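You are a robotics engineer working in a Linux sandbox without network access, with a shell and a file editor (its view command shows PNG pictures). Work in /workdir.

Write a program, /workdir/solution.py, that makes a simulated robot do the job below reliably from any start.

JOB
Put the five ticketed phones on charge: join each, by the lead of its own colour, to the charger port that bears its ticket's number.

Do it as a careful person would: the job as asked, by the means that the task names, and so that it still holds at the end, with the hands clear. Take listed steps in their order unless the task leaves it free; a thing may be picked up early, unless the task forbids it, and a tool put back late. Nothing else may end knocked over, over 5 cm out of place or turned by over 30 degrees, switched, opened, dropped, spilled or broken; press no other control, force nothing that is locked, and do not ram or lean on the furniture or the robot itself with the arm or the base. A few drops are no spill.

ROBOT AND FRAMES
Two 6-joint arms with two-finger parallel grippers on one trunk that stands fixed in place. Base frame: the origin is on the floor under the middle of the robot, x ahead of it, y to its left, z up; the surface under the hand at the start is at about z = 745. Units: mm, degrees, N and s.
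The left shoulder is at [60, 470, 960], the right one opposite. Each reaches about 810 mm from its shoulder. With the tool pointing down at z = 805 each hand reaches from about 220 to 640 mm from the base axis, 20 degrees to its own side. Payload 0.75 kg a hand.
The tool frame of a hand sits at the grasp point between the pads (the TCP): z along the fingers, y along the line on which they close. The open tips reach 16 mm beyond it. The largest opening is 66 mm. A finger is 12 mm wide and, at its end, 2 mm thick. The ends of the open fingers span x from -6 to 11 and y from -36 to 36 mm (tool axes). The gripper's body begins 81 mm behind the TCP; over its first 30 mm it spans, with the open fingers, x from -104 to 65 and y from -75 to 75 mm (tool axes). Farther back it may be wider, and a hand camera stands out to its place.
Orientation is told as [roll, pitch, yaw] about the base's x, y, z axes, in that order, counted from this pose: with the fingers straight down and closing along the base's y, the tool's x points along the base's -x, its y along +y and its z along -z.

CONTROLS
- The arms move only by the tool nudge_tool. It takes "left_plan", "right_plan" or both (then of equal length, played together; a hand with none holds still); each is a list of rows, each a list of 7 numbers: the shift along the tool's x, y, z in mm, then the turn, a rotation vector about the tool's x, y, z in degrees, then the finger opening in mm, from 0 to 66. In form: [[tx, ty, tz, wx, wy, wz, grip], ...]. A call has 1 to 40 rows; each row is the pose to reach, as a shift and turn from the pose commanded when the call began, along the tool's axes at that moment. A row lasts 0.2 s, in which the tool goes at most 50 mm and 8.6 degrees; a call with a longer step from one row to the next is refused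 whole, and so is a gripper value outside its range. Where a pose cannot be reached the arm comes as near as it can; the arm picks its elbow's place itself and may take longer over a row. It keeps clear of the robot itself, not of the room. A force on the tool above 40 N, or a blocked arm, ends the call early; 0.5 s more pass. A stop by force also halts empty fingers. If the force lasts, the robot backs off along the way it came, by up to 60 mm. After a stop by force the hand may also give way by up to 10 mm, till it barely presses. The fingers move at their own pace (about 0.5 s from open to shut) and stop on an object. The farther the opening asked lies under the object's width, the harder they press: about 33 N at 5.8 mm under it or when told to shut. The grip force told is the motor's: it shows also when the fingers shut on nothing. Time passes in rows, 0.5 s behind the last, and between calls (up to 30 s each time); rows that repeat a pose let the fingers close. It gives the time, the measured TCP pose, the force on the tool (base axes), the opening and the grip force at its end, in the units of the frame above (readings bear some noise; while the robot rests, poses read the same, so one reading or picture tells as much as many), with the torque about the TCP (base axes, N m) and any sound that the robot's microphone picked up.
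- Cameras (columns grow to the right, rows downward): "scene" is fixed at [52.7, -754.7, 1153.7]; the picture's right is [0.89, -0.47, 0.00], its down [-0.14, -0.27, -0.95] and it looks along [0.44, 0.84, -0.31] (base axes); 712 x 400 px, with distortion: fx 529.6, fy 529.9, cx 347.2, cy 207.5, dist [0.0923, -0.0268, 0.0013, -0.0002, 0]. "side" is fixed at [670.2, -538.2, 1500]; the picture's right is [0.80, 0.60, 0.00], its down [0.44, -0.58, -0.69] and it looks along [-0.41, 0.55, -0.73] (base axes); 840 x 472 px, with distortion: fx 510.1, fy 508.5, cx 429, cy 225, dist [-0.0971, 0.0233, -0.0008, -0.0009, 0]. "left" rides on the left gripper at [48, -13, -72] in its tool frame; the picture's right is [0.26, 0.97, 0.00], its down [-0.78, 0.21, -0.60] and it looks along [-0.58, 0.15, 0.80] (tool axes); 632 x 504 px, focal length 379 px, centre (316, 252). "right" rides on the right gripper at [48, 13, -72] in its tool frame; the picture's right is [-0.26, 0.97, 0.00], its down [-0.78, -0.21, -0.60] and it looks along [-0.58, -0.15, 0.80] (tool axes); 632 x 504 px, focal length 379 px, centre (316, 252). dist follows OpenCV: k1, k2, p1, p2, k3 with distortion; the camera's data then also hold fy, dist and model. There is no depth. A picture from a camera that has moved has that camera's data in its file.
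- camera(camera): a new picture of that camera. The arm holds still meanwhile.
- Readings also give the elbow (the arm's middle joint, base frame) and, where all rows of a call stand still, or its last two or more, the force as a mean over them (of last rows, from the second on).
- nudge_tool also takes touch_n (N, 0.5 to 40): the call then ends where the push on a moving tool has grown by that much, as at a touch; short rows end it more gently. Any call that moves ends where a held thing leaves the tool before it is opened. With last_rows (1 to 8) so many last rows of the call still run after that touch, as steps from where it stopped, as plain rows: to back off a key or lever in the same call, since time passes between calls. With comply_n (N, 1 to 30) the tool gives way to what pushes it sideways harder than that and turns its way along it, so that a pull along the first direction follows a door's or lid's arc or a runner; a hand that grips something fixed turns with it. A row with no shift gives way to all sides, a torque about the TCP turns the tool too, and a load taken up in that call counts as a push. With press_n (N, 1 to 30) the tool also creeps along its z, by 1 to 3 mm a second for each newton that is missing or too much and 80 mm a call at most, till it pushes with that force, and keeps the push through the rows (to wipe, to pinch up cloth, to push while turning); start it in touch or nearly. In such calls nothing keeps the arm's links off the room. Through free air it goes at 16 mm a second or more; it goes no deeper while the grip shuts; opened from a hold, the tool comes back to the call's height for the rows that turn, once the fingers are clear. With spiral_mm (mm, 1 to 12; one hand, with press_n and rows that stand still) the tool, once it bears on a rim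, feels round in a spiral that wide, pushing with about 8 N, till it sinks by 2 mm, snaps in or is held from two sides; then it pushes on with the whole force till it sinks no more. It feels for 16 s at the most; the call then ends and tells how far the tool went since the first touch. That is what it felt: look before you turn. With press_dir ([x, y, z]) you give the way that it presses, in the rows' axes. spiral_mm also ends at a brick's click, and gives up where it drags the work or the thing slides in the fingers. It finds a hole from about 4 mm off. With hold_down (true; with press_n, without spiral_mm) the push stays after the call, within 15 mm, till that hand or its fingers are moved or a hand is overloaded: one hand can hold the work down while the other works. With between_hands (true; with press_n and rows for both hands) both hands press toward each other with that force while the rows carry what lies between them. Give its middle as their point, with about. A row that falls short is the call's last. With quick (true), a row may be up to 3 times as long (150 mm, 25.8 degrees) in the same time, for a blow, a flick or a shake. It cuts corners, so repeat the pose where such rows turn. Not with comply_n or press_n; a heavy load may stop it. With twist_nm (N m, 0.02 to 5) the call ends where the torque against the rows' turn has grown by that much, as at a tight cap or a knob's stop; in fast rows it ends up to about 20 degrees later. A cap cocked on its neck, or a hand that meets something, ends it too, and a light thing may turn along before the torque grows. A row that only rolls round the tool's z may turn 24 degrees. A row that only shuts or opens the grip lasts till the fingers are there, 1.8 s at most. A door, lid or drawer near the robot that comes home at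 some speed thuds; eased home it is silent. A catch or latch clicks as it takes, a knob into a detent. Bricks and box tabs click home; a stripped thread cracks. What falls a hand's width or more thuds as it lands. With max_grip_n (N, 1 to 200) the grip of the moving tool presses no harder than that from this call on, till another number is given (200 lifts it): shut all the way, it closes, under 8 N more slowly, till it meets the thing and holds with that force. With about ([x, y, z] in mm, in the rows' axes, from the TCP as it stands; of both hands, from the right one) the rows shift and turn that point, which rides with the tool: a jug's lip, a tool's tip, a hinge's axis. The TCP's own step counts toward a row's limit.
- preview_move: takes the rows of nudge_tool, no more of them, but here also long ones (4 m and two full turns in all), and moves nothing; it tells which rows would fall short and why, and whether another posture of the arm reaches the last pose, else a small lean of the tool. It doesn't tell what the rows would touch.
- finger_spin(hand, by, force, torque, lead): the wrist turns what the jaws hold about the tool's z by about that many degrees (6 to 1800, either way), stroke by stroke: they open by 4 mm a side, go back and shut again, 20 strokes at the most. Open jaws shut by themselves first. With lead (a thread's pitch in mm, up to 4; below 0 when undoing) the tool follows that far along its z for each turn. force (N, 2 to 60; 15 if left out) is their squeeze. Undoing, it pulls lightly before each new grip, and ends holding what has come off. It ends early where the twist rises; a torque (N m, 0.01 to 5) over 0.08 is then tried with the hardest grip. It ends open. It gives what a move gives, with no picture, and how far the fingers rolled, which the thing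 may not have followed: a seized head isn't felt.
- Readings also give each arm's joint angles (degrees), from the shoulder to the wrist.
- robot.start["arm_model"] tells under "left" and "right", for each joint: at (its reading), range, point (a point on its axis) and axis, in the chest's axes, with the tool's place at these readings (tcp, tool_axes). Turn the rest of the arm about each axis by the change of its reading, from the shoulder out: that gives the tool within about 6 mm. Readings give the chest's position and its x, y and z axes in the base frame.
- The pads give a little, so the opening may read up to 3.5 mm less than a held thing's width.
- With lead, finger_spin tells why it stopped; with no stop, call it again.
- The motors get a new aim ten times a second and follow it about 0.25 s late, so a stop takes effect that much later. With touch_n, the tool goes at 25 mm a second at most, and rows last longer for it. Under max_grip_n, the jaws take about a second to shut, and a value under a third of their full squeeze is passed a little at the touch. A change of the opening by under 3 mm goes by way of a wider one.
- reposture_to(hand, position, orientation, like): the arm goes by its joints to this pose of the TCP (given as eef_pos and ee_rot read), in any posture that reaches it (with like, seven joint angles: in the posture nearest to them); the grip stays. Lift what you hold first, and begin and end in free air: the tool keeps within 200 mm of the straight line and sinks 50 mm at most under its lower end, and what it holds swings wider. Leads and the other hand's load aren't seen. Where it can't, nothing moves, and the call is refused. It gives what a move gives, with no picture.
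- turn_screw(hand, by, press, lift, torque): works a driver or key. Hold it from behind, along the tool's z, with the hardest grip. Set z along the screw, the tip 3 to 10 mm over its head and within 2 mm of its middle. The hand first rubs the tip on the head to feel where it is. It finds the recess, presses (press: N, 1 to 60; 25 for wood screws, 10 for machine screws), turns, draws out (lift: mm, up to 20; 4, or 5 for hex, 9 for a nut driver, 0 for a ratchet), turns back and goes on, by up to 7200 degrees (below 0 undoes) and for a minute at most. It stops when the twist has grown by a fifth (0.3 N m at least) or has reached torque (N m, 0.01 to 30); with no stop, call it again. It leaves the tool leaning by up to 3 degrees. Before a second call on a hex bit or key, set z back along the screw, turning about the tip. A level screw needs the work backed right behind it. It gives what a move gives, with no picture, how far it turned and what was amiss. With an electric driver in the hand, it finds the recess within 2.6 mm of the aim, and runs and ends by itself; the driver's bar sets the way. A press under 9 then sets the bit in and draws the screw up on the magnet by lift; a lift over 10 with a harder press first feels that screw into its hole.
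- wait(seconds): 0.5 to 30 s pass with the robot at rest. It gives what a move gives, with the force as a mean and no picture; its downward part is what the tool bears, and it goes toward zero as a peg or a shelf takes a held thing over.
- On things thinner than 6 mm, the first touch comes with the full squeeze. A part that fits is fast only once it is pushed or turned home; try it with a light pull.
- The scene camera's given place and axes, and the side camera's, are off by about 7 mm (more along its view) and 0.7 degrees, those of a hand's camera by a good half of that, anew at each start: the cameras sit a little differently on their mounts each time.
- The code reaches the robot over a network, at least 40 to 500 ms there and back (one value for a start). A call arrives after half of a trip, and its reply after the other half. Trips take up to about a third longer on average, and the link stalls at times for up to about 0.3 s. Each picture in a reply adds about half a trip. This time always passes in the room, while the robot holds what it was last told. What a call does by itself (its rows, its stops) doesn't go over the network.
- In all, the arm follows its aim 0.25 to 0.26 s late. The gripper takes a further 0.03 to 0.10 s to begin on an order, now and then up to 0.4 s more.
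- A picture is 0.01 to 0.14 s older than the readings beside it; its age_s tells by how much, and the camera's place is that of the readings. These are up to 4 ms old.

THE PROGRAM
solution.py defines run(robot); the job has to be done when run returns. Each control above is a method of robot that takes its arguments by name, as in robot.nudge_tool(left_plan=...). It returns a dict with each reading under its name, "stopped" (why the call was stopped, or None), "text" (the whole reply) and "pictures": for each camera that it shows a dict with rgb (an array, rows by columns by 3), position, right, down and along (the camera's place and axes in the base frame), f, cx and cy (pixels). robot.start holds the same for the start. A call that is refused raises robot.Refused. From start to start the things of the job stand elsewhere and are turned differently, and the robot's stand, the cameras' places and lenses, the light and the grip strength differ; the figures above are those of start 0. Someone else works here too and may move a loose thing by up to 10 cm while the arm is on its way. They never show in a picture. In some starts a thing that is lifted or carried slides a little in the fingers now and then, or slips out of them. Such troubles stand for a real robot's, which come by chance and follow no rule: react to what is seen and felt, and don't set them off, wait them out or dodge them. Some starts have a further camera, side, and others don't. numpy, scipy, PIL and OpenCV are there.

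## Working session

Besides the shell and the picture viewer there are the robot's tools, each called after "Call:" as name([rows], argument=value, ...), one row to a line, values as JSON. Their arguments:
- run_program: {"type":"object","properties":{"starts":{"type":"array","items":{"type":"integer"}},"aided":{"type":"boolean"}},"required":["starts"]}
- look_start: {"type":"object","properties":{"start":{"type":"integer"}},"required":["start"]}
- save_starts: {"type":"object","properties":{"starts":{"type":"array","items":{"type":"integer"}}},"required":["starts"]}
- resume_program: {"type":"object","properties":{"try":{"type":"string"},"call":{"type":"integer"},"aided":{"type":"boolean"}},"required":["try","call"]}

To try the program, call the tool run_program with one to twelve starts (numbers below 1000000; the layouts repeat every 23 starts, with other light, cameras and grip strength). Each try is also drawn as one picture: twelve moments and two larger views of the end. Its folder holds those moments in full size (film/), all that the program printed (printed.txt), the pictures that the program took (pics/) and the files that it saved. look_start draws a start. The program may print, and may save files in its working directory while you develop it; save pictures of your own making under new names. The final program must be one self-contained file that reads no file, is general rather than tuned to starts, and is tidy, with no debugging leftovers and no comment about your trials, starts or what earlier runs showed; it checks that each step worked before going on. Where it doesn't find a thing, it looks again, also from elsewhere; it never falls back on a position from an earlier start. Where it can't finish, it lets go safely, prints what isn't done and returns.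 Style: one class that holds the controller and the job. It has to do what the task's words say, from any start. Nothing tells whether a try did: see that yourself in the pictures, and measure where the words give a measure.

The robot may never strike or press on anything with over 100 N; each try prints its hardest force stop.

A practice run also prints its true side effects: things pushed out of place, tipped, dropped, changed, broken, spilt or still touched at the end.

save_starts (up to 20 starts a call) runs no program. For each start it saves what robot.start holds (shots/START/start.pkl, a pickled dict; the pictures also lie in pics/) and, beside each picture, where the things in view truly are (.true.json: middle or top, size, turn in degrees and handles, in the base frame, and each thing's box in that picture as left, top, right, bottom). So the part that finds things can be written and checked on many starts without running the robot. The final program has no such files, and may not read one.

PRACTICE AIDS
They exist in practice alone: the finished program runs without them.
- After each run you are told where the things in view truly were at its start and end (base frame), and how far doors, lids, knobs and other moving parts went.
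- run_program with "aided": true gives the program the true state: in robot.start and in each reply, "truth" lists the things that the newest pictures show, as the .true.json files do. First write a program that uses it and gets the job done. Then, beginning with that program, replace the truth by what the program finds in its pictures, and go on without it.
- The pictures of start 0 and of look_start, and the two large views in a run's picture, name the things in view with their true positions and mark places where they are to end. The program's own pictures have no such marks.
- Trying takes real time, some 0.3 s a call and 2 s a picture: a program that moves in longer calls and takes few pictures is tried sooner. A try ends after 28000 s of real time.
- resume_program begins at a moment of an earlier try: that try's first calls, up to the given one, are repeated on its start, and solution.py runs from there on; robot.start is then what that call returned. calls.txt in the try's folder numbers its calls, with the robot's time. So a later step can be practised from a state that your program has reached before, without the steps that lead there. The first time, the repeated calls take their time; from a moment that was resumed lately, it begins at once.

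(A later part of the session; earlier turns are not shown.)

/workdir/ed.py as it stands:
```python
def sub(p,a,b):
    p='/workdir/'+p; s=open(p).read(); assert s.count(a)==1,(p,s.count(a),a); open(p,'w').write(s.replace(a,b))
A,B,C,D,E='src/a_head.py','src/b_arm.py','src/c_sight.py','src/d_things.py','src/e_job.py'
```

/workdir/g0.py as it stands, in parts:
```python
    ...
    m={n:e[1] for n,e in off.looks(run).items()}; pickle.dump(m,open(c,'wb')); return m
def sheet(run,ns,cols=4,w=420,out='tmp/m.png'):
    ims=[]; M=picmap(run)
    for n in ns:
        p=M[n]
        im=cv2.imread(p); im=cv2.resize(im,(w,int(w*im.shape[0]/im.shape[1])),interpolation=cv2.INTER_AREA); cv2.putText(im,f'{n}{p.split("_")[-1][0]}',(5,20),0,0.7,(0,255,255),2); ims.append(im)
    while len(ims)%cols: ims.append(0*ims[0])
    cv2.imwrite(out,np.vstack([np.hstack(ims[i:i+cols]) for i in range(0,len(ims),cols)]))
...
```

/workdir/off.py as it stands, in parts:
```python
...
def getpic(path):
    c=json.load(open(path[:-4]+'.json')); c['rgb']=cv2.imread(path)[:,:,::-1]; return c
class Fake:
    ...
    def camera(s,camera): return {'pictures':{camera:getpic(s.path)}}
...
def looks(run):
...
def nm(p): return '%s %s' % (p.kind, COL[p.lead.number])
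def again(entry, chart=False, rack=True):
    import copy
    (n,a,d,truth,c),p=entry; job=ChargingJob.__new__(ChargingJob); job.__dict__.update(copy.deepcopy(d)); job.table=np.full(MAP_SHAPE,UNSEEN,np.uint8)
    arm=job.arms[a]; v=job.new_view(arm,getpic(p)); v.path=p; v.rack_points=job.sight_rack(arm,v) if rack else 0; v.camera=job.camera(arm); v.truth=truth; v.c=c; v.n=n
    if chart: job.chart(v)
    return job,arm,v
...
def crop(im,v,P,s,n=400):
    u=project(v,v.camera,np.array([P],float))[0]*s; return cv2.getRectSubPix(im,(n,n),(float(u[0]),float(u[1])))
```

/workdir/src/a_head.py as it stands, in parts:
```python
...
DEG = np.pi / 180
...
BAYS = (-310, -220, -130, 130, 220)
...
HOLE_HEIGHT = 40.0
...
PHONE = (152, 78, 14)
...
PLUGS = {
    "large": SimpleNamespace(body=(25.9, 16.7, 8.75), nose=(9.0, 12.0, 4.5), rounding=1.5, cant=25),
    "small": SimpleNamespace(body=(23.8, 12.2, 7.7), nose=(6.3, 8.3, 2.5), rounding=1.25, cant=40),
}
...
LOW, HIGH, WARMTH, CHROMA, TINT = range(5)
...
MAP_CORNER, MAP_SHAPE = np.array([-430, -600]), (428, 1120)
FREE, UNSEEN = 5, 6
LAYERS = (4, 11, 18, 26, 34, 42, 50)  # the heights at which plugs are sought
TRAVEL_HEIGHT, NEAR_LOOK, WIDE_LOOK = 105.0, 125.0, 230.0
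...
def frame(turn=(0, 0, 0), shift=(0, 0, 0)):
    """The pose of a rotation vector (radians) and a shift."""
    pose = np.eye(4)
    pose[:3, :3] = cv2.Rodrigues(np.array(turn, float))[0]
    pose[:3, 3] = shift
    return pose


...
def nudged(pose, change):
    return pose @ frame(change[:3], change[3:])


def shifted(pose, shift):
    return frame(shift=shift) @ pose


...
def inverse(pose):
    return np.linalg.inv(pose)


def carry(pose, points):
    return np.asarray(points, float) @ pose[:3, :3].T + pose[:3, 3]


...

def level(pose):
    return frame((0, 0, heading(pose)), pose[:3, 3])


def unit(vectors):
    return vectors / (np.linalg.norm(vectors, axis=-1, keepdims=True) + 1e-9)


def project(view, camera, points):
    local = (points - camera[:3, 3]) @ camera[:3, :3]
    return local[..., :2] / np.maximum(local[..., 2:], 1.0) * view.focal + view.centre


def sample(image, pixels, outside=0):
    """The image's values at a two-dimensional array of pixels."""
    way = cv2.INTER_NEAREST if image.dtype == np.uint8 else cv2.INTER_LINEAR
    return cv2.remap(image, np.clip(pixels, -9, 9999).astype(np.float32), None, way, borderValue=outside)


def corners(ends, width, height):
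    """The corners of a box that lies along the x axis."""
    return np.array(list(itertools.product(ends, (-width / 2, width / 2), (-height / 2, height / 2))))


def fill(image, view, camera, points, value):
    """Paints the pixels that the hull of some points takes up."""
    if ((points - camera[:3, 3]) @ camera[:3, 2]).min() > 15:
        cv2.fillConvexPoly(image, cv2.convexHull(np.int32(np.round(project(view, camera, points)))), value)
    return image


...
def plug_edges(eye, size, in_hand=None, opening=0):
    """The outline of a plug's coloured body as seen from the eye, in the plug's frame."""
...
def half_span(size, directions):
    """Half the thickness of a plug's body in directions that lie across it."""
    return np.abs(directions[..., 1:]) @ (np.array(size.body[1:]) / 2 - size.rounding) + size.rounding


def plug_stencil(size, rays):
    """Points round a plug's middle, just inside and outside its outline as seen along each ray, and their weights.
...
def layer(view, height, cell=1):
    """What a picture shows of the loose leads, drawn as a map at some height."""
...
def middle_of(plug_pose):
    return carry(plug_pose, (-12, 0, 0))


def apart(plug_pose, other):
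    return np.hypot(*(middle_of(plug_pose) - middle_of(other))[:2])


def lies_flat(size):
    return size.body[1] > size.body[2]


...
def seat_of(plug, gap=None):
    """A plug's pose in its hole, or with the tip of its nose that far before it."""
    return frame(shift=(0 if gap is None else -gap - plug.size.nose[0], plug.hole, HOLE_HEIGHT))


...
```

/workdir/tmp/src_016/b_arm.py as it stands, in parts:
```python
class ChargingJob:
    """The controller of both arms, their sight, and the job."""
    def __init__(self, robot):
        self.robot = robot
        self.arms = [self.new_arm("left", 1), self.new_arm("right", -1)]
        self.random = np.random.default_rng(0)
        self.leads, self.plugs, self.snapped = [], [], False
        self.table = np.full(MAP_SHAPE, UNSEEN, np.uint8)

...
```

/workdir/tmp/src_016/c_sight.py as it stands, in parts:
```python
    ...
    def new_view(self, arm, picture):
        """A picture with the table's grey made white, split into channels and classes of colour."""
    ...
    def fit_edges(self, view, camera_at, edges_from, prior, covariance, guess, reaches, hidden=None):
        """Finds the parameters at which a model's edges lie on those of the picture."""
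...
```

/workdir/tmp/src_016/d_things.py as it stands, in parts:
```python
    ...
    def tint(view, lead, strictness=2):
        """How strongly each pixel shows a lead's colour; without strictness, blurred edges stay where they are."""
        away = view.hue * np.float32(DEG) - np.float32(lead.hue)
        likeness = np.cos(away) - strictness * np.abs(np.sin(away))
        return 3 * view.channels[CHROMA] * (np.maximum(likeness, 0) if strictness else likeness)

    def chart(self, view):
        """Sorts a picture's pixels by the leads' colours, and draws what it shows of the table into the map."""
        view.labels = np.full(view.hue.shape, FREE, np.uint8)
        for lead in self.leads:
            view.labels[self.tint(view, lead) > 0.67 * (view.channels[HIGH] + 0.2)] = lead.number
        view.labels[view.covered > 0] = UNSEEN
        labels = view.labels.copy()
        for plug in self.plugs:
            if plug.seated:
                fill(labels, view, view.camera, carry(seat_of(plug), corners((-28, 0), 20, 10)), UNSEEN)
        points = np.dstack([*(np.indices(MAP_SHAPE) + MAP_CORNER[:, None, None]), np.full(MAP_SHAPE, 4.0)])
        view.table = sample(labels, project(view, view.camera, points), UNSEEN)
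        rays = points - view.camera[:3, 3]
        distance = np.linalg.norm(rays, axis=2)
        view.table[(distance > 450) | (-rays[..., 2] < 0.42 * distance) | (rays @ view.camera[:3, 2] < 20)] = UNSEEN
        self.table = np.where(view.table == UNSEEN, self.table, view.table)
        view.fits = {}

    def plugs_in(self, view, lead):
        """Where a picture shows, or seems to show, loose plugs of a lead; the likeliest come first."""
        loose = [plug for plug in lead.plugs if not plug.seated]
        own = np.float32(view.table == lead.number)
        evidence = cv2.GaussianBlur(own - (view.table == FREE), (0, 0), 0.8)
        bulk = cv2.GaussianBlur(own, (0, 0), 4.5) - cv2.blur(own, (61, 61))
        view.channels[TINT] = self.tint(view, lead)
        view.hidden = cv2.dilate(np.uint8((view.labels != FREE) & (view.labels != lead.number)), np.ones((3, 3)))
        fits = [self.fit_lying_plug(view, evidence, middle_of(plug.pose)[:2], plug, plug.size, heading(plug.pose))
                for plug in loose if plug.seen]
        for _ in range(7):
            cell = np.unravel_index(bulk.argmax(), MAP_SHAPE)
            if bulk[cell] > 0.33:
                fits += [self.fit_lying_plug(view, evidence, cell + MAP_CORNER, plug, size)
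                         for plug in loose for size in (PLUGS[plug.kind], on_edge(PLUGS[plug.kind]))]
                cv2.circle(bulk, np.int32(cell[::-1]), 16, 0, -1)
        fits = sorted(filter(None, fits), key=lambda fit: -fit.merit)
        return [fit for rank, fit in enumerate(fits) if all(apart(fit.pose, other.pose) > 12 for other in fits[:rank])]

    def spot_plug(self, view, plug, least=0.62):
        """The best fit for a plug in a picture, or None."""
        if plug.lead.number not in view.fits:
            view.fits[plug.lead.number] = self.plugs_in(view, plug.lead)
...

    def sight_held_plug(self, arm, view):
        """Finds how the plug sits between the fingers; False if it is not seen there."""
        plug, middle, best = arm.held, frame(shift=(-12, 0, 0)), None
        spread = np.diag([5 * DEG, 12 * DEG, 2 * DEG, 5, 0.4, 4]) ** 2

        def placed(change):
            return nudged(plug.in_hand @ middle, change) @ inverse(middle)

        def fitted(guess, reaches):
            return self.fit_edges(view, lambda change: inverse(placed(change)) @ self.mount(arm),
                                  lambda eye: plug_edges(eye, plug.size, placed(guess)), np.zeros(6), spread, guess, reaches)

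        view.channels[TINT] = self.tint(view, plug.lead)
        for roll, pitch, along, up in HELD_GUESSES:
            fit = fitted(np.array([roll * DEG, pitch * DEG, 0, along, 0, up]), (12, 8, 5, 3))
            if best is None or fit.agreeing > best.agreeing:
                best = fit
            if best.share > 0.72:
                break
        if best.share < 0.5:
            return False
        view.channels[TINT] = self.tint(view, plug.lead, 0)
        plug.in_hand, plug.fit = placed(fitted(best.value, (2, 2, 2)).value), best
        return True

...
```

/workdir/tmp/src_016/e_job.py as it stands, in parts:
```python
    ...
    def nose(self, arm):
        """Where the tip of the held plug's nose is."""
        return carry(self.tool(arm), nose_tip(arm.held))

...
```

```bash
cd /workdir && cat > p2.py <<'EOF'
from ed import *
s=open(D).read()
i=s.index('    def chart(self, view):'); j=s.index('    def sight_held_plug(self, arm, view):')
s=s[:i]+'''    def chart(self, view):
        """Sorts a picture's pixels by the leads' colours, and draws what it shows of the table into the map."""
        view.labels = np.full(view.hue.shape, FREE, np.uint8)
        for lead in self.leads:
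            view.labels[self.tint(view, lead) > 0.67 * (view.channels[HIGH] + 0.2)] = lead.number
        rays = unit(np.dstack([np.indices(view.size).T - view.centre, np.full(view.hue.shape, view.focal)]))
        too_far = -rays @ view.camera[2, :3] < max(0.42, view.camera[2, 3] / 450)
        view.loose = np.where(too_far | (view.covered > 0), np.uint8(UNSEEN), view.labels)
        for number, bay in enumerate(BAYS):
            phone = corners((-2, PHONE[0]), *PHONE[1:]) + (0, bay, HOLE_HEIGHT)
            view.loose[fill(np.full_like(view.labels, UNSEEN), view, view.camera, phone, number) == view.labels] = UNSEEN
        for plug in self.plugs:
            if plug.seated:
                fill(view.loose, view, view.camera, carry(seat_of(plug), corners((-28, 0), 20, 10)), UNSEEN)
        view.layers = [layer(view, height, 2) for height in LAYERS]
        view.table = layer(view, LAYERS[0])
        self.table = np.where(view.table == UNSEEN, self.table, view.table)
        self.views.append(view)

    def lumps(self, lead):
        """Places where the recent pictures agree on a lump of a lead's colour, thicker than its cable."""
        scores, found = [], []
        for number, height in enumerate(LAYERS):
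            total, least, count = 0, 1, 0
            for labels in (view.layers[number] for view in self.views):
                own, leads, unseen = (cv2.GaussianBlur(np.float32(part), (0, 0), 2.25)
                                      for part in (labels == lead.number, labels < FREE, labels == UNSEEN))
                bulk, seen = own / (1 - 0.5 * (leads - own)) - cv2.blur(own, (31, 31)), unseen < 0.3
                total, least, count = total + bulk * seen, np.minimum(least, np.where(seen, bulk, 1)), count + seen
            scores.append((count > (number > 0)) * (total / np.maximum(count, 1) + least) / 2 - height / 1000)
        best = np.max(scores, 0)
        while len(found) < 7 and best.max() > 0.3:
            row, column = np.unravel_index(best.argmax(), best.shape)
            height = LAYERS[np.argmax([score[row, column] for score in scores])]
            found.append(np.r_[MAP_CORNER + (2 * row, 2 * column), height])
            cv2.circle(best, (int(column), int(row)), 8, 0, -1)
        return found

    def spot_plugs(self, lead):
        """Where the recent pictures show, or seem to show, the loose plugs of a lead; the likeliest come first."""
        loose = [plug for plug in lead.plugs if not plug.seated]
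        fits = [self.fit_loose_plug(plug, middle_of(plug.pose), angles_of(plug.pose)) for plug in loose if plug.seen]
        fits += [self.fit_loose_plug(plug, place) for place in self.lumps(lead) for plug in loose]
        fits = sorted(filter(None, fits), key=lambda fit: -fit.merit)
        return [fit for rank, fit in enumerate(fits) if all(apart(fit.pose, other.pose) > 12 for other in fits[:rank])]

    def witnesses(self, place):
        """The recent pictures that show all round a place; the three closest, the closest first."""
        ring = place + np.array([[(x, y, 0) for x in (-14, 0, 14) for y in (-14, 0, 14)]])
        views = [view for view in self.views if (place - view.camera[:3, 3]) @ view.camera[:3, 2] > 20
                 and np.sum(sample(view.loose, project(view, view.camera, ring), UNSEEN) == UNSEEN) < 4]
        return sorted(views, key=lambda view: np.linalg.norm(place - view.camera[:3, 3]))[:3]

    @staticmethod
    def best_stencil(views, plug, angles, places):
        """The angles and the place at which a plug's stencil best matches the pictures, and how well."""
        worth = np.array([[0.6] * 5 + [1, 0], [0.25] * 5 + [-1, 0]])
        worth[:, plug.lead.number] = -1, 1
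        turns, scores = Rotation.from_euler("xyz", angles, degrees=True).as_matrix(), 0
        for view in views:
            points, weights = plug_stencil(plug.size, unit(places.mean(0) - view.camera[:3, 3]) @ turns)
            pixels = project(view, view.camera, (points @ turns.transpose(0, 2, 1))[:, None] + places[:, None])
            labels = sample(view.loose, pixels.reshape(-1, len(weights), 2), UNSEEN)
            scores = scores + worth[np.int8(weights > 0), labels] @ np.abs(weights) / len(views)
        scores = scores.reshape(len(angles), -1)
        above = places[:, 2] - resting_height(plug.size, turns)[:, None]
        odds = np.maximum(-above - 1, 0) / 20 + np.clip(above, 0, 25) / 400 + (angles @ (0.0004, 0, 0))[:, None]
        odds += np.abs(angles[:, 1:2]) / 1000
        turn, place = np.unravel_index(np.argmax(scores - odds), scores.shape)
        return angles[turn], places[place], scores[turn, place] - odds[turn, place]

    def fit_loose_plug(self, plug, place, angles=None):
        """Fits a plug near a place: first a stencil to its colour in several pictures, then its outline to the closest."""
        views = self.witnesses(place)
        if not views:
            return None
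        view, needed = views[0], 0.5 if angles is None else 0.35
        ray = place - view.camera[:3, 3]
        ways = np.array([(1, 0, 0), (0, 1, 0), ray / ray[2]])
        if angles is None:
            steps = np.arange(-10, 10.1, 2.5)
            angles = grid((0, 90), (0, -35, 35) if place[2] > 10 else (0,), range(0, 360, 15))
            angles, place, _ = self.best_stencil(views, plug, angles, place + grid(steps, steps, (0,)))
        for scale in (1, 1, 1, 0.5, 0.5, 0.25):
            steps = np.array([0, -scale, scale])
            angles, place, score = self.best_stencil(views, plug, grid((0, 90), angles[1] + 14 * steps, angles[2] + 8 * steps),
                                                     place + grid(2 * steps, 2 * steps, 7 * steps) @ ways)
        if score < needed:
            return None
        guess = frame(shift=place)
        guess[:3, :3] = Rotation.from_euler("xyz", angles, degrees=True).as_matrix()
        guess = shifted(guess, ways[2] * max(resting_height(plug.size, guess[:3, :3]) - place[2], -3))
        guess = guess @ frame(shift=(plug.size.body[0] / 2, 0, 0))
        view.channels[TINT] = self.tint(view, plug.lead)
        hidden = cv2.dilate(np.uint8((view.loose != FREE) & (view.loose != plug.lead.number)), np.ones((3, 3)))
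        reaches = np.maximum(np.array([3, 2, 1.2, 0.8, 0.6]) * view.focal / np.linalg.norm(ray), 2)
        fit = self.fit_edges(view, lambda change: inverse(nudged(guess, change)) @ view.camera,
                             lambda eye: plug_edges(eye, plug.size), np.zeros(6),
                             np.diag([3 * DEG, 5 * DEG, 5 * DEG, 3, 2, 2]) ** 2, np.zeros(6), reaches, hidden)
        pose = nudged(guess, fit.value) if fit.share > 0.45 else guess
        quality = 0.7 * score + 0.3 * fit.share
        merit = quality - 0.1 * sum(apart(pose, mistake) < 10 for mistake in plug.mistakes)
        if plug.seen:
            merit += 0.2 * same_place(pose, plug.pose) - min(apart(pose, plug.pose), 150) / 2500
        close = sum(np.linalg.norm(place - view.camera[:3, 3]) < 2 * NEAR_LOOK for view in views)
        return SimpleNamespace(plug=plug, pose=pose, quality=quality, merit=merit, close_looks=close, score=score, share=fit.share)

'''+s[j:]
open(D,'w').write(s)
sub(A,'''def lies_flat(size):
    return size.body[1] > size.body[2]
''','''def same_place(plug_pose, other):
    return apart(plug_pose, other) < 8 and plug_pose[:3, 0] @ other[:3, 0] > 0.95


def resting_height(size, turns):
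    """The height of a plug's middle when it lies on the table, turned in these ways."""
    return half_span(size, turns[..., 2, :]) + 10 * np.abs(turns[..., 2, 0])
''')
sub(A,'''def level(pose):''','''def angles_of(pose):
    return Rotation.from_matrix(pose[:3, :3]).as_euler("xyz", degrees=True)


def level(pose):''')
sub(A,'''def project(view, camera, points):''','''def grid(*axes):
    return np.array(list(itertools.product(*axes)), float)


def project(view, camera, points):''')
sub(B,'''        self.leads, self.plugs, self.snapped = [], [], False''','''        self.leads, self.plugs, self.views, self.snapped = [], [], [], False''')
EOF
python p2.py && cat > h2.py <<'EOF'
# episodes: the views between manipulations, charted with the state of the time
from off import *
import re,copy,os
def episodes(run):
    L=looks(run); lines=open(f'runs/{run}/notes.txt').read().split('\n'); out=[]; cur=None
    for l in lines:
        if m:=re.match(r'CK (\d+) t\d+ (.*)',l):
            cur=None
            if m[2].startswith('ADVANCE'): cur=dict(name=m[2][8:],n=int(m[1]),looks=[],found=None); out.append(cur)
        elif cur is not None:
            if m:=re.match(r'  #(\d+) look',l): cur['looks'].append(int(m[1]))
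            elif l.startswith(' found'): cur['found']=len(cur['looks'])
            elif l.startswith(' grip 0') or l.startswith('SETBACK'): cur=None
    return L,out
if __name__=='__main__':
    os.makedirs('tmp/ep',exist_ok=True)
    for run in sys.argv[1:]:
        L,eps=episodes(run)
        for e in eps:
            vs=[]
            for n in e['looks'][:9]:
                job,arm,v=again(L[n]); vs.append((n,v.camera,v.truth,v.c))
            e['views']=vs
        pickle.dump(eps,open(f'tmp/ep/{run}.pkl','wb')); print(run,len(eps),[len(e['looks']) for e in eps])
EOF
(python h2.py 016_start0 016_start1 016_start2 016_start3 & python h2.py 016_start4 016_start7 016_start9 016_start10; wait)
```

```text
016_start4 28 [2, 3, 2, 3, 2, 2, 3, 3, 3, 3, 2, 4, 3, 3, 2, 3, 2, 3, 14, 15, 16, 16, 12, 4, 4, 3, 2, 0]
016_start7 5 [2, 2, 3, 3, 2]
016_start9 34 [2, 3, 2, 2, 3, 2, 2, 3, 2, 2, 3, 2, 4, 4, 4, 4, 11, 14, 13, 3, 1, 1, 1, 1, 1, 1, 13, 13, 14, 13, 14, 14, 14, 0]
016_start10 14 [2, 3, 2, 2, 2, 2, 3, 2, 2, 3, 3, 2, 5, 3]
016_start0 26 [2, 2, 3, 2, 2, 3, 2, 3, 3, 3, 3, 3, 3, 3, 3, 6, 14, 15, 16, 12, 2, 3, 2, 10, 12, 0]
016_start1 22 [2, 2, 3, 2, 2, 3, 2, 5, 2, 3, 8, 2, 3, 3, 3, 3, 3, 3, 3, 2, 3, 2]
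016_start2 25 [2, 2, 3, 3, 3, 3, 3, 3, 3, 2, 3, 2, 2, 2, 4, 2, 2, 3, 2, 3, 2, 3, 2, 4, 2]
016_start3 33 [3, 2, 2, 2, 2, 2, 2, 2, 2, 2, 14, 15, 11, 4, 15, 15, 15, 15, 12, 2, 2, 2, 2, 2, 3, 2, 3, 2, 2, 3, 2, 5, 0]
```

```bash
cd /workdir && cat > h3.py <<'EOF'
from off import *
import copy
def load(run):
    return looks(run),pickle.load(open(f'tmp/ep/{run}.pkl','rb'))
def build(L,e,k,job=None):
    n,cam,truth,c=e['views'][k]; (_,a,d,_,_),p=L[n]
    if job is None:
        job=ChargingJob.__new__(ChargingJob); job.__dict__.update(copy.deepcopy(d)); job.table=np.full(MAP_SHAPE,UNSEEN,np.uint8); job.views=[]
        for q in job.plugs: q.size=PLUGS[q.kind]
    arm=copy.deepcopy(d['arms'][a]); v=job.new_view(arm,getpic(p)); v.camera=cam; v.truth=truth; v.c=c; v.n=n; v.path=p; job.chart(v); return job,v
def truth_of(e,plug):
    for n,cam,truth,c in e['views'][::-1]:
        t=truth.get(nm(plug)+' plug')
        if t:
            a=(t['yaw']+90)*DEG; up=(t.get('tilt',90)-90)*DEG; d=(plug.size.body[0]-plug.size.nose[0])/2-12
            return np.array(t['centre'])-(525,c,745)+d*np.array([np.cos(a)*np.cos(up),np.sin(a)*np.cos(up),np.sin(up)]),t['yaw']+90,up/DEG,np.array(t['foot_top_z'])-745
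def evaluate(run,which=None,upto=4,verbose=True):
    L,eps=load(run); rows=[]
    for e in eps:
        if not e['views'] or (which and e['n'] not in which): continue
        job=None; line=[]
        for k in range(min(len(e['views']),upto)):
            job,v=build(L,e,k,job); plug=[p for p in job.plugs if nm(p)==e['name']][0]; T=truth_of(e,plug)
            t0=time.process_time(); fits=job.spot_plugs(plug.lead); t0=time.process_time()-t0
            f=next((f for f in fits if f.plug is plug),None)
            if T is None: continue
            if f is None: line.append('none'); rows.append((run,e['n'],k,None,0,0)); continue
            d=middle_of(f.pose)-T[0]; an=angles_of(f.pose); dy=(an[2]-T[1]+180)%360-180; good=np.linalg.norm(d[:2])<7 and abs(dy)<25
            false=max([g.merit for g in fits if g.plug is plug and np.linalg.norm((middle_of(g.pose)-T[0])[:2])>10],default=0)
            rows.append((run,e['n'],k,good,f.quality,false,d,dy,f.close_looks,an,T))
            line.append(('%s q%.2f(%.2f %.2f) c%d d%s y%d p%d%s f%.2f'%('ok' if good else 'BAD',f.quality,f.score,f.share,f.close_looks,d.round().astype(int),dy,an[1],' E' if abs(an[0])>45 else '',false)))
        if verbose and T is not None: print(run[4:],e['n'],e['name'],T[0].round().astype(int),int(T[1]),int(T[2]),T[3].astype(int),'%.1fs'%t0,'|',' | '.join(line),flush=True)
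    return rows
if __name__=='__main__':
    np.set_printoptions(precision=0)
    for run in sys.argv[1:]: evaluate(run)
EOF
python h3.py 016_start0 016_start4 > tmp/e0.txt 2>&1 & python h3.py 016_start3 016_start9 > tmp/e1.txt 2>&1; wait; cut -c1-260 tmp/e0.txt
```

```text
start0 26 large red [-108   14    4] 10 0 [0 9] 2.7s | ok q0.90(1.00 0.66) c1 d[0 0 1] y0 p2 f0.43 | ok q0.94(0.99 0.84) c2 d[0 0 1] y0 p2 f0.00
start0 70 small red [-99 -38   4] 14 0 [0 8] 0.8s | ok q0.90(1.00 0.67) c1 d[-1  1  1] y0 p1 f0.49 | ok q0.99(1.00 0.97) c2 d[0 0 1] y0 p1 f0.49
start0 108 small green [-62 101   4] -4 0 [0 8] 2.3s | ok q0.95(1.00 0.83) c1 d[0 0 0] y0 p1 f0.00 | ok q0.95(1.00 0.83) c1 d[0 0 0] y0 p1 f0.00 | ok q0.94(1.00 0.81) c2 d[1 0 0] y0 p0 f0.00
start0 125 small green [-119  -41    4] -64 0 [0 8] 0.9s | ok q0.95(1.00 0.85) c1 d[ 1  0 -2] y0 p0 f0.00 | ok q0.95(1.00 0.83) c2 d[ 1  0 -1] y0 p0 f0.00
start0 162 large green [-65 156   4] 53 0 [0 9] 0.5s | ok q0.90(1.00 0.67) c1 d[0 0 0] y0 p-1 f0.00 | ok q0.84(0.97 0.55) c2 d[1 2 0] y0 p0 f0.00
start0 198 large yellow [ -67 -241    4] -26 0 [0 9] 2.3s | ok q0.95(1.00 0.82) c1 d[0 0 1] y0 p1 f0.00 | ok q0.95(1.00 0.82) c1 d[0 0 1] y0 p1 f0.00 | ok q0.94(1.00 0.81) c2 d[0 0 0] y0 p0 f0.49
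start0 215 large yellow [-95  74   7] 45 -10 [-2 13] 1.7s | ok q0.95(1.00 0.84) c1 d[ 1  1 -3] y1 p1 f0.37 | ok q0.92(0.97 0.81) c2 d[1 1 0] y0 p10 f0.37
start0 256 small yellow [-108 -259    4] -65 0 [0 8] 1.2s | ok q0.89(1.00 0.65) c1 d[ 1  1 -2] y0 p0 f0.00 | ok q0.89(1.00 0.65) c1 d[ 1  1 -1] y0 p-1 f0.43 | ok q0.97(1.00 0.89) c2 d[1 1 0] y0 p0 f0.43
start0 274 small yellow [-100  -26    5] 31 -4 [ 0 10] 1.1s | ok q0.86(1.00 0.53) c1 d[ 0  0 -2] y0 p0 f0.59 | ok q0.87(1.00 0.58) c1 d[ 1  0 -2] y0 p0 f0.52 | ok q0.92(0.98 0.78) c2 d[ 2  1 -1] y0 p6 f0.52
start0 290 small yellow [-106  -27    5] 30 -5 [-1 10] 0.9s | ok q0.87(1.00 0.56) c1 d[ 1 -1 -2] y1 p0 f0.54 | ok q0.90(1.00 0.67) c1 d[ 1 -1 -3] y0 p0 f0.56 | ok q0.92(1.00 0.75) c2 d[ 1  0 -1] y0 p4 f0.56
start0 305 small yellow [-104  -25    5] 29 -4 [ 0 10] 1.0s | ok q0.92(1.00 0.72) c1 d[ 1  0 -3] y1 p0 f0.59 | ok q0.90(1.00 0.67) c1 d[ 1  0 -2] y0 p0 f0.54 | ok q0.96(1.00 0.89) c2 d[ 1  1 -1] y0 p3 f0.54
start0 320 small yellow [-105  -29    5] 29 -5 [-1 10] 1.0s | ok q0.83(1.00 0.44) c1 d[ 1  1 -1] y1 p0 f0.57 | ok q0.83(1.00 0.44) c1 d[ 1  1 -1] y1 p0 f0.58 | ok q0.97(0.99 0.92) c2 d[ 1  1 -1] y0 p4 f0.58
start0 337 small yellow [-106  -25    5] 33 -4 [ 0 10] 1.0s | ok q0.87(1.00 0.58) c1 d[ 1  0 -2] y0 p0 f0.42 | ok q0.87(1.00 0.58) c1 d[ 1  0 -3] y0 p-2 f0.70 | ok q0.97(1.00 0.89) c2 d[ 1  0 -1] y0 p3 f0.70
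start0 352 small yellow [-104  -30    5] 28 -4 [ 0 10] 1.0s | ok q0.91(1.00 0.69) c1 d[ 1  0 -3] y1 p-1 f0.59 | ok q0.92(1.00 0.75) c1 d[ 1  0 -3] y1 p0 f0.42 | ok q0.95(0.99 0.86) c2 d[0 1 0] y0 p3 f0.42
start0 368 large purple [-105  -96    4] -30 0 [0 9] 2.6s | ok q0.83(0.86 0.78) c1 d[ 1  0 -1] y0 p-4 f0.39 | ok q0.81(0.82 0.78) c2 d[1 0 0] y0 p2 f0.00 | ok q0.77(0.78 0.74) c3 d[0 0 1] y0 p0 f0.00
start0 410 small purple [-149 -101    4] 269 0 [0 8] 1.1s | ok q0.74(0.89 0.41) c1 d[0 1 0] y3 p0 f0.00 | ok q0.62(0.89 0.00) c2 d[0 1 0] y5 p0 f0.31 | ok q0.77(0.83 0.63) c2 d[-1  0  2] y0 p-1 f0.38 | ok q0.62(0.88 0.00) c3 d[0 1 0] y5 p0 f0.38
start0 458 small blue [-48 -25  42] 76 6 [36 49] 1.8s | none | none | none | none
start0 488 small blue [-48 -25  42] 76 6 [36 49] 1.9s | none | none | none | none
start0 520 small blue [-48 -25  42] 76 6 [36 49] 1.8s | none | BAD q0.35(0.51 0.00) c0 d[-141  158  -33] y179 p17 E f0.32 | BAD q0.35(0.51 0.00) c0 d[-141  158  -33] y179 p17 E f0.32 | none
start0 556 small blue [-48 -25  42] 76 6 [36 49] 1.8s | none | none | none | BAD q0.43(0.61 0.00) c0 d[-159   58  -35] y49 p-3 E f0.37
start0 589 small blue [-36 -41  33] 78 48 [19 50] 1.3s | BAD q0.73(0.87 0.40) c1 d[ 10   2 -25] y-45 p21 f0.72 | BAD q0.75(0.89 0.42) c1 d[ 10   2 -24] y-44 p31 f0.73
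start0 631 large blue [-152  248    4] 85 0 [0 9] 1.4s | ok q0.91(1.00 0.69) c1 d[ 1  0 -1] y0 p-1 f0.00 | ok q0.94(1.00 0.79) c1 d[ 1  0 -1] y0 p0 f0.00 | ok q0.93(0.98 0.81) c2 d[1 0 1] y0 p0 f0.00
start0 648 large blue [-200   99    4] 30 0 [0 9] 0.8s | ok q0.93(1.00 0.75) c1 d[1 0 0] y0 p1 f0.00 | ok q0.98(1.00 0.93) c2 d[2 0 0] y0 p0 f0.00
start0 706 large green [-66 -38   8] 44 -18 [-3 17] 1.1s | none | ok q0.53(0.75 0.00) c0 d[ 0 -1  1] y7 p3 E f0.00 | BAD q0.60(0.57 0.67) c0 d[-15  10  40] y79 p-56 E f0.60 | ok q0.69(0.63 0.82) c0 d[ 2  1 -2] y4 p10 f0.00
start0 729 large green [-66 -38   8] 44 -18 [-3 17] 1.3s | none | ok q0.50(0.72 0.00) c0 d[-1 -1  2] y15 p-10 E f0.00 | ok q0.52(0.74 0.00) c0 d[ 1 -1  0] y7 p0 E f0.00 | ok q0.59(0.67 0.40) c0 d[ 0 -1  1] y8 p3 E f0.00
start4 26 large red [-138    3    4] 26 0 [0 9] 2.2s | ok q0.88(1.00 0.60) c1 d[ 1  0 -1] y0 p-1 f0.00 | ok q0.97(1.00 0.88) c2 d[1 0 0] y0 p0 f0.00
start4 61 small red [-117  -55    4] 41 0 [0 8] 1.4s | ok q0.87(1.00 0.58) c1 d[ 1  0 -1] y-1 p0 f0.44 | ok q0.88(1.00 0.61) c1 d[ 1  0 -1] y-1 p1 f0.38 | ok q0.93(1.00 0.78) c2 d[0 0 0] y0 p1 f0.38
start4 76 small red [-151  -82    5] -11 -4 [ 0 10] 1.0s | ok q0.93(1.00 0.78) c1 d[ 0  0 -1] y0 p0 f0.48 | ok q0.94(0.99 0.83) c2 d[1 0 0] y0 p5 f0.48
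start4 110 small green [-60 103   4] -17 0 [0 8] 2.9s | ok q0.92(1.00 0.72) c1 d[ 0 -1  1] y0 p1 f0.41 | ok q0.92(1.00 0.72) c1 d[ 0 -1  1] y0 p1 f0.41 | ok q0.88(0.98 0.64) c2 d[0 0 0] y0 p0 f0.41
start4 127 small green [-74 -94   4] -73 0 [0 8] 0.6s | ok q0.93(1.00 0.78) c1 d[ 1  0 -2] y0 p0 f0.00 | ok q0.93(0.99 0.81) c2 d[ 1  1 -1] y0 p0 f0.00
start4 164 large green [-37 152   4] 43 0 [0 9] 0.6s | ok q0.90(1.00 0.65) c1 d[ 1  0 -1] y0 p0 f0.00 | ok q0.90(0.97 0.72) c2 d[ 2  2 -1] y0 p0 f0.00
start4 206 large yellow [ -84 -291    4] 11 0 [0 9] 2.6s | ok q0.92(1.00 0.73) c1 d[0 1 1] y0 p1 f0.00 | ok q0.92(1.00 0.73) c1 d[0 1 1] y0 p1 f0.00 | ok q0.97(1.00 0.91) c2 d[0 1 0] y0 p0 f0.00
start4 222 large yellow [-190  -86    4] 48 0 [0 9] 2.7s | ok q0.89(1.00 0.65) c1 d[1 0 0] y0 p0 f0.00 | ok q0.89(1.00 0.65) c1 d[1 0 0] y0 p0 f0.00 | ok q0.96(1.00 0.86) c2 d[1 0 1] y0 p1 f0.00
start4 237 large yellow [-209  -43    4] 64 0 [0 9] 1.8s | ok q0.89(1.00 0.65) c1 d[1 0 0] y0 p0 f0.00 | ok q0.83(0.93 0.60) c1 d[1 0 0] y0 p-1 f0.00 | ok q0.92(0.95 0.84) c2 d[2 0 0] y0 p1 f0.00
start4 255 large yellow [-203  -33    4] 60 0 [0 9] 1.2s | ok q0.90(1.00 0.65) c1 d[ 1  0 -1] y0 p-1 f0.00 | ok q0.87(1.00 0.56) c1 d[1 0 0] y0 p0 f0.00 | ok q0.95(1.00 0.84) c2 d[2 0 0] y0 p1 f0.00
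start4 273 large yellow [-171  -40    7] 61 3 [ 0 14] 1.6s | ok q0.91(1.00 0.69) c1 d[ 2  1 -4] y1 p-1 f0.00 | ok q0.89(0.99 0.64) c1 d[ 2  0 -3] y1 p0 f0.00
start4 279 large yellow [-171  -40    7] 61 3 [ 0 14] 2.4s | ok q0.92(1.00 0.73) c1 d[ 1  1 -4] y0 p-2 f0.00 | ok q0.82(0.86 0.73) c2 d[ 2  1 -4] y1 p-2 f0.00 | ok q0.86(0.90 0.75) c2 d[ 1  0 -3] y1 p-4 f0.00 | ok q0.79(0.90 0.51) c3 d[2 0 0] y2 p4 f0.00
start4 298 large yellow [-202  -33    4] 58 0 [0 9] 0.8s | ok q0.88(1.00 0.60) c1 d[1 0 0] y0 p0 f0.00 | ok q0.88(1.00 0.60) c1 d[1 0 0] y0 p0 f0.00 | ok q0.93(1.00 0.77) c2 d[2 0 1] y0 p1 f0.00
start4 313 small yellow [ -75 -335    4] -35 0 [0 8] 1.4s | ok q0.96(1.00 0.86) c1 d[0 0 1] y0 p1 f0.00 | ok q0.96(1.00 0.86) c1 d[0 0 1] y0 p1 f0.00 | ok q0.94(1.00 0.81) c2 d[ 0  1 -1] y0 p0 f0.00
start4 329 small yellow [-205  -71    4] 20 0 [0 8] 1.8s | ok q0.97(1.00 0.89) c1 d[0 0 0] y0 p0 f0.00 | ok q0.97(1.00 0.89) c2 d[1 1 0] y0 p0 f0.43
start4 364 large purple [-133 -131    5] 266 -1 [0 9] 2.5s | ok q0.93(1.00 0.75) c1 d[ 1  0 -1] y1 p2 f0.00 | ok q0.96(1.00 0.85) c2 d[ 1  0 -1] y1 p2 f0.00 | ok q0.93(0.97 0.84) c3 d[2 2 0] y1 p2 f0.00
start4 377 large purple [-133 -131    5] 266 -1 [0 9] 1.1s | ok q0.94(1.00 0.79) c1 d[ 1  0 -1] y1 p1 f0.90 | ok q0.97(1.00 0.91) c2 d[1 2 0] y1 p2 f0.00
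start4 423 small purple [-176 -131    4] 83 0 [0 8] 0.4s | BAD q0.91(1.00 0.71) c1 d[ 1  7 -1] y179 p-1 f0.00 | BAD q0.91(1.00 0.71) c2 d[ 1  7 -1] y179 p-1 f0.00 | BAD q0.93(0.98 0.83) c3 d[ 2  8 -1] y179 p1 f0.00
start4 458 small blue [-74  45   5] -19 -7 [-1 11] 3.6s | none | none | ok q0.71(0.71 0.71) c0 d[-1  0  1] y-2 p6 f0.31 | ok q0.71(0.71 0.71) c0 d[-1  0  1] y-2 p6 f0.35
start4 488 small blue [-74  45   5] -19 -7 [-1 11] 3.2s | none | BAD q0.37(0.53 0.00) c0 d[-42  16   6] y-176 p7 f0.31 | BAD q0.37(0.53 0.00) c0 d[-39  12  -1] y-176 p-3 f0.31 | BAD q0.37(0.53 0.00) c0 d[-39  12  -1] y-176 p-3 f0.31
start4 520 small blue [-74  45   5] -19 -7 [-1 11] 2.8s | none | none | ok q0.74(0.75 0.70) c0 d[0 0 1] y-3 p12 f0.00 | ok q0.74(0.75 0.70) c0 d[0 0 1] y-3 p12 f0.00
start4 554 small blue [-74  45   5] -19 -7 [-1 11] 2.3s | none | BAD q0.48(0.52 0.41) c0 d[-106  181    1] y-146 p0 E f0.46 | BAD q0.48(0.52 0.41) c0 d[-106  181    1] y-146 p0 E f0.46 | BAD q0.54(0.59 0.44) c0 d[-163  164    4] y-145 p-24 E f0.50
start4 588 small blue [-74  45   5] -19 -7 [-1 11] 3.1s | none | BAD q0.38(0.54 0.00) c0 d[-40  12  -1] y-176 p-3 f0.32 | ok q0.67(0.68 0.63) c0 d[0 0 1] y-6 p13 f0.34 | ok q0.67(0.68 0.63) c0 d[0 0 1] y-6 p13 f0.46
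start4 621 small blue [-74  45   5] -20 -7 [-1 11] 2.0s | ok q0.83(0.79 0.90) c1 d[0 0 0] y0 p3 f0.39 | ok q0.73(0.72 0.77) c2 d[1 0 1] y0 p17 f0.35 | ok q0.74(0.70 0.81) c2 d[ 1  0 -1] y-2 p-1 f0.55 | ok q0.66(0.70 0.57) c3 d[2 1 0] y-2 p-1 f0.55
start4 634 small blue [-74  45   5] -19 -6 [-1 11] 3.8s | ok q0.80(0.80 0.81) c1 d[ 1  1 -1] y-3 p-2 f0.00 | ok q0.78(0.76 0.81) c2 d[ 1  1 -1] y-2 p-2 f0.00 | ok q0.70(0.68 0.76) c2 d[-1  1  2] y-4 p-5 f0.58 | ok q0.70(0.72 0.67) c3 d[-1  1  0] y0 p-2 f0.58
start4 648 large blue [-105  247    4] 18 0 [0 9] 2.0s | ok q0.94(1.00 0.80) c1 d[0 0 0] y0 p0 f0.00 | ok q0.94(1.00 0.80) c1 d[0 0 0] y0 p0 f0.42 | ok q0.98(1.00 0.95) c2 d[1 0 1] y0 p0 f0.42
start4 663 large blue [-213   91    4] 20 0 [0 9] 1.2s | ok q0.93(1.00 0.77) c1 d[1 0 0] y0 p0 f0.67 | ok q0.96(1.00 0.86) c2 d[1 0 0] y0 p0 f0.67
```

```bash
cd /workdir && cut -c1-250 tmp/e1.txt | grep -E "none|BAD|q0\.[0-7]" ; cat > h4.py <<'EOF'
from h3 import *
run,n0=sys.argv[1],int(sys.argv[2]); upto=int(sys.argv[3]) if len(sys.argv)>3 else 9
L,eps=load(run); e=[e for e in eps if e['n']==n0][0]; job=None; ims=[]
for k in range(min(upto,len(e['views']))):
    job,v=build(L,e,k,job); plug=[p for p in job.plugs if nm(p)==e['name']][0]; T=truth_of(e,plug)
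    u=project(v,v.camera,T[0][None])[0]
    print(v.n,v.camera[:3,3].round(),u.round(),'lumps',[l.astype(int).tolist() for l in job.lumps(plug.lead)])
    print('     ',[(f.plug.kind[0],middle_of(f.pose).round().astype(int).tolist(),angles_of(f.pose).round().astype(int).tolist(),round(f.score,2),round(f.share,2)) for f in job.spot_plugs(plug.lead)])
    if (u>0).all() and (u<v.size).all():
        s=3; im=raw(v,s); lab=cv2.resize(MP[v.loose],None,fx=s,fy=s,interpolation=cv2.INTER_NEAREST)
        a=crop(im,v,T[0],s,300); cv2.putText(a,str(v.n),(5,20),0,.7,(0,255,255),2); ims.append(np.vstack([a,crop(lab,v,T[0],s,300)]))
print(T)
cv2.imwrite('tmp/m.png',np.hstack(ims[:5]))
EOF
python h4.py 016_start0 458
```

```text
start3 42 small blue [-162  -93    7] -53 0 [ 0 14] 1.6s | ok q0.96(1.00 0.86) c1 d[ 1  0 -3] y0 p0 f0.46 | ok q0.77(0.96 0.33) c2 d[ 2 -1 -3] y2 p-3 f0.46
start3 217 small green [-146  -11    5] -73 -4 [-1 10] 2.2s | BAD q0.65(0.77 0.38) c1 d[-26  63   6] y-157 p-38 E f0.63 | BAD q0.43(0.61 0.00) c0 d[ -4 390  -1] y-114 p-3 f0.37 | BAD q0.59(0.69 0.36) c1 d[-25  62   1] y-163 p3 E f0.57 | BAD q0.65(0.6
start3 248 small green [-146  -11    5] -73 -4 [-1 10] 2.3s | BAD q0.64(0.75 0.39) c1 d[-26  62   1] y-161 p-3 E f0.62 | BAD q0.42(0.61 0.00) c0 d[-15 384   1] y-60 p-13 f0.36 | BAD q0.48(0.68 0.00) c1 d[-26  62   3] y-165 p13 E f0.46 | BAD q0.66(0.7
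start3 282 small green [-146  -11    5] -73 -4 [-1 10] 2.0s | BAD q0.72(0.78 0.57) c1 d[-27  64   1] y-164 p0 E f0.70 | BAD q0.48(0.69 0.00) c1 d[-24  60   2] y-163 p-6 E f0.46 | BAD q0.63(0.68 0.52) c1 d[-26  62   1] y-164 p-4 E f0.61 | BAD q0.63(0.
start3 309 small green [-146  -11    5] -73 -4 [-1 10] 2.1s | ok q0.78(0.83 0.65) c1 d[ 0  0 -1] y-4 p-5 f0.63 | ok q0.72(0.75 0.65) c2 d[ 0  0 -1] y-4 p-5 f0.60 | ok q0.72(0.75 0.65) c2 d[ 1  1 -2] y-1 p0 f0.60 | ok q0.70(0.73 0.64) c2 d[0 1 0] y0 p
start3 326 small green [-299  -97    6] 250 -9 [-1 12] 2.2s | none | ok q0.97(1.00 0.90) c0 d[ 0  2 -1] y-1 p0 f0.59 | BAD q0.48(0.56 0.31) c1 d[14 39  2] y20 p3 f0.48 | BAD q0.48(0.56 0.31) c1 d[14 39  2] y20 p3 f0.48
start3 362 small green [-299  -97    6] 250 -9 [-1 12] 1.5s | none | ok q0.94(1.00 0.79) c0 d[ 0  2 -1] y-2 p0 f0.58 | BAD q0.51(0.59 0.33) c1 d[15 30 -1] y18 p3 f0.51 | BAD q0.51(0.59 0.33) c1 d[15 30 -1] y18 p3 f0.51
start3 400 small green [-299  -97    6] 250 -9 [-1 12] 2.2s | none | ok q0.94(1.00 0.81) c0 d[ 0  2 -1] y-1 p0 f0.56 | ok q0.65(0.69 0.57) c2 d[-5  0 59] y-15 p-51 E f0.47 | ok q0.65(0.69 0.57) c2 d[-5  0 59] y-15 p-51 E f0.47
start3 436 large green [-277 -101    5] -84 -4 [-1 11] 0.6s | none | none | none | BAD q0.51(0.59 0.33) c0 d[ -1 483  -1] y-96 p0 f0.45
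start3 469 large green [-277 -101    5] -84 -4 [-1 11] 2.4s | none | none | none | none
start9 418 small yellow [ -55 -294    4] -56 0 [0 8] 0.7s | ok q0.77(0.84 0.62) c1 d[ 0  0 -1] y0 p-1 f0.49 | ok q0.80(0.82 0.74) c2 d[0 0 0] y2 p2 f0.40 | ok q0.77(0.80 0.69) c2 d[0 0 0] y0 p-4 f0.43 | ok q0.87(0.83 0.95) c3 d[0 1 1] y0 p4 f0.43
start9 432 small yellow [ -56 -293    4] -55 0 [0 8] 1.1s | ok q0.80(0.86 0.67) c1 d[ 0  0 -1] y0 p0 f0.53 | ok q0.83(0.81 0.86) c2 d[0 0 0] y1 p3 f0.51 | ok q0.78(0.80 0.72) c2 d[0 0 0] y0 p0 f0.41 | ok q0.85(0.87 0.81) c3 d[0 1 0] y0 p1 f0.41
start9 445 small yellow [ -56 -293    4] -56 0 [0 8] 1.1s | ok q0.83(0.85 0.79) c1 d[0 0 1] y3 p9 f0.43 | ok q0.79(0.81 0.72) c2 d[ 0  0 -1] y0 p-1 f0.50 | ok q0.78(0.77 0.79) c2 d[ 0  0 -1] y0 p-1 f0.48 | ok q0.86(0.88 0.84) c3 d[0 1 0] y0 p1 f0.45
start9 476 small yellow [ -56 -293    4] -54 0 [0 8] 1.1s | ok q0.81(0.83 0.77) c1 d[-1  1  2] y0 p-4 f0.00 | ok q0.79(0.81 0.73) c1 d[0 1 1] y-1 p-5 f0.52 | ok q0.78(0.81 0.70) c2 d[0 0 0] y-1 p-3 f0.00 | ok q0.78(0.81 0.70) c2 d[0 0 0] y-1 p-3 f0.0
start9 506 small yellow [ -57 -293    4] -53 0 [0 8] 0.6s | ok q0.76(0.82 0.63) c1 d[-1  0  3] y-2 p-16 f0.00 | ok q0.76(0.79 0.69) c1 d[0 0 1] y-1 p-5 f0.31 | BAD q0.48(0.69 0.00) c1 d[-12  10   5] y-168 p24 f0.48 | ok q0.75(0.76 0.71) c1 d[0 0 0] y
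start9 535 small yellow [ -57 -293    4] -53 0 [0 8] 0.9s | ok q0.79(0.83 0.68) c1 d[ 1  0 -1] y0 p0 f0.00 | ok q0.78(0.79 0.75) c1 d[0 0 0] y0 p3 f0.30 | BAD q0.48(0.68 0.00) c1 d[-12  10   7] y-161 p-13 f0.47 | ok q0.75(0.77 0.71) c1 d[0 0 0] y-1 p
start9 579 large red [-13 117   6] -70 -7 [-1 12] 1.3s | BAD q0.37(0.53 0.00) c0 d[-4 98  3] y133 p34 f0.37 | ok q0.96(1.00 0.85) c0 d[ 1  1 -2] y-4 p0 f0.00 | ok q0.91(0.99 0.71) c1 d[1 0 0] y-3 p-1 f0.00
start9 597 small yellow [ -57 -293    4] -53 0 [0 8] 0.7s | ok q0.78(0.85 0.61) c1 d[0 1 0] y-1 p-3 f0.00 | BAD q0.59(0.63 0.50) c1 d[-23   8  53] y-159 p-46 E f0.58 | BAD q0.48(0.69 0.00) c0 d[ -66 -254    3] y147 p-6 E f0.42 | ok q0.73(0.75 0.68) c
start9 625 small yellow [ -57 -293    4] -53 0 [0 8] 0.7s | ok q0.79(0.83 0.71) c1 d[0 0 0] y1 p1 f0.00 | BAD q0.53(0.76 0.00) c1 d[-9  6 13] y-159 p-24 f0.53 | BAD q0.55(0.79 0.00) c1 d[-7  8  0] y-165 p0 f0.55 | ok q0.74(0.78 0.65) c1 d[0 0 2] y-2 
start9 653 small yellow [ -57 -293    4] -53 0 [0 8] 0.8s | BAD q0.57(0.81 0.00) c1 d[-7  7  0] y-167 p3 f0.45 | BAD q0.56(0.81 0.00) c1 d[-7  8  0] y-167 p3 f0.56 | BAD q0.43(0.62 0.00) c1 d[-16  12  15] y-161 p-13 f0.42 | ok q0.75(0.76 0.72) c1 d[ 
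start9 683 small yellow [ -57 -293    4] -53 0 [0 8] 1.3s | BAD q0.56(0.80 0.00) c1 d[-7  7  1] y-169 p6 f0.56 | ok q0.75(0.80 0.63) c1 d[ 1  0 -1] y0 p0 f0.00 | BAD q0.53(0.75 0.00) c1 d[-11   8  12] y-163 p-17 f0.52 | ok q0.79(0.78 0.81) c1 d[ 1  0
start9 711 small yellow [ -57 -293    4] -53 0 [0 8] 0.6s | BAD q0.56(0.80 0.00) c1 d[-7  7  0] y-167 p3 f0.56 | ok q0.82(0.79 0.89) c1 d[ 1  0 -1] y0 p0 f0.30 | ok q0.82(0.77 0.96) c1 d[ 1  0 -1] y0 p-1 f0.47 | ok q0.82(0.77 0.96) c1 d[ 1  0 -1] y0 
start9 741 small yellow [ -57 -293    4] -53 0 [0 8] 1.5s | BAD q0.54(0.77 0.00) c1 d[-8  8  0] y-167 p3 f0.53 | ok q0.81(0.79 0.86) c1 d[ 1  0 -1] y0 p0 f0.00 | ok q0.75(0.79 0.68) c1 d[0 0 0] y0 p2 f0.39 | BAD q0.63(0.64 0.60) c0 d[-89 118   5] y17
start9 771 small yellow [ -57 -293    4] -53 0 [0 8] 1.3s | ok q0.80(0.85 0.69) c1 d[0 0 1] y1 p6 f0.00 | ok q0.81(0.80 0.83) c1 d[ 1  0 -1] y1 p1 f0.30 | ok q0.56(0.80 0.00) c1 d[0 3 2] y8 p0 E f0.00 | ok q0.79(0.80 0.77) c2 d[0 0 1] y1 p5 f0.00
461 [-196.  200.  195.] [-234.  210.] lumps [[-154, 248, 4], [-158, 232, 4], [-176, 178, 4]]
      [('l', [-154, 248, 5], [-1, 0, 72], np.float64(1.0), np.float64(0.74))]
463 [-232.  202.  302.] [-46. 171.] lumps [[-154, 248, 4], [-166, 236, 50], [-186, 142, 4], [-178, 172, 4]]
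      [('l', [-154, 248, 5], [-1, 1, 72], np.float64(1.0), np.float64(0.81))]
465 [-177.  177.  303.] [-26. 101.] lumps [[-154, 248, 4], [-162, 234, 34], [-186, 142, 4], [-178, 172, 4], [-102, -16, 4]]
      [('l', [-154, 248, 7], [-1, 15, 70], np.float64(0.98), np.float64(0.88))]
467 [-302.  174.  302.] [ 15. 254.] lumps [[-154, 248, 4], [-162, 234, 26], [-208, 84, 4], [-178, 172, 4], [-184, 148, 4], [-102, -16, 4]]
      [('l', [-154, 248, 7], [-1, 15, 70], np.float64(0.98), np.float64(0.88))]
469 [-178.  335.  301.] [-324.   29.] lumps [[-154, 248, 4], [-162, 234, 26], [-208, 84, 4], [-178, 172, 4], [-184, 148, 4], [-102, -16, 4]]
      [('l', [-154, 248, 7], [-1, 15, 70], np.float64(0.98), np.float64(0.88))]
471 [-301.  335.  299.] [-209.  212.] lumps [[-154, 248, 4], [-162, 234, 26], [-208, 84, 4], [-178, 172, 4], [-184, 148, 4], [-102, -16, 4]]
      [('l', [-154, 248, 7], [-1, 15, 70], np.float64(0.98), np.float64(0.88))]
473 [-176.   11.  306.] [224. 162.] lumps [[-30, -34, 4], [-154, 248, 4], [-162, 234, 18], [-34, -50, 4], [-142, 0, 4], [-82, -38, 4], [-208, 84, 4]]
      [('l', [-154, 248, 7], [-1, 15, 70], np.float64(0.98), np.float64(0.88)), ('l', [-31, -30, 9], [89, 0, 74], np.float64(0.96), np.float64(0.74)), ('s', [-132, -3, 7], [90, 4, -3], np.float64(0.63), np.float64(0.48)), ('s', [-82, -38, 8], [90, -14, -53], np.float64(0.59), 0.0), ('l', [-81, -51, 10], [90, -7, -72], np.float64(0.58), 0.0)]
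476 [-305.   40.  306.] [310. 308.] lumps [[-154, 248, 4], [-42, -28, 34], [-4, -34, 4], [-162, 234, 18], [-56, -20, 50], [-26, -34, 11], [-58, -36, 50]]
      [('l', [-154, 248, 7], [-1, 15, 70], np.float64(0.98), np.float64(0.88)), ('l', [-10, -34, 6], [0, -3, 78], np.float64(0.91), np.float64(0.8)), ('s', [-44, -27, 36], [0, 0, 76], np.float64(0.93), np.float64(0.7))]
478 [-177. -129.  303.] [509. 143.] lumps [[-154, 248, 4], [-42, -28, 34], [-4, -34, 4], [-162, 234, 18], [-56, -20, 50], [-26, -34, 11], [-58, -36, 50]]
      [('l', [-154, 248, 7], [-1, 15, 70], np.float64(0.98), np.float64(0.88)), ('l', [-10, -34, 6], [0, -3, 78], np.float64(0.91), np.float64(0.8)), ('s', [-44, -27, 36], [0, 0, 76], np.float64(0.93), np.float64(0.7))]
(array([-47.78, -25.14,  41.66]), 76.0, 6.0, array([36., 49.]))
```

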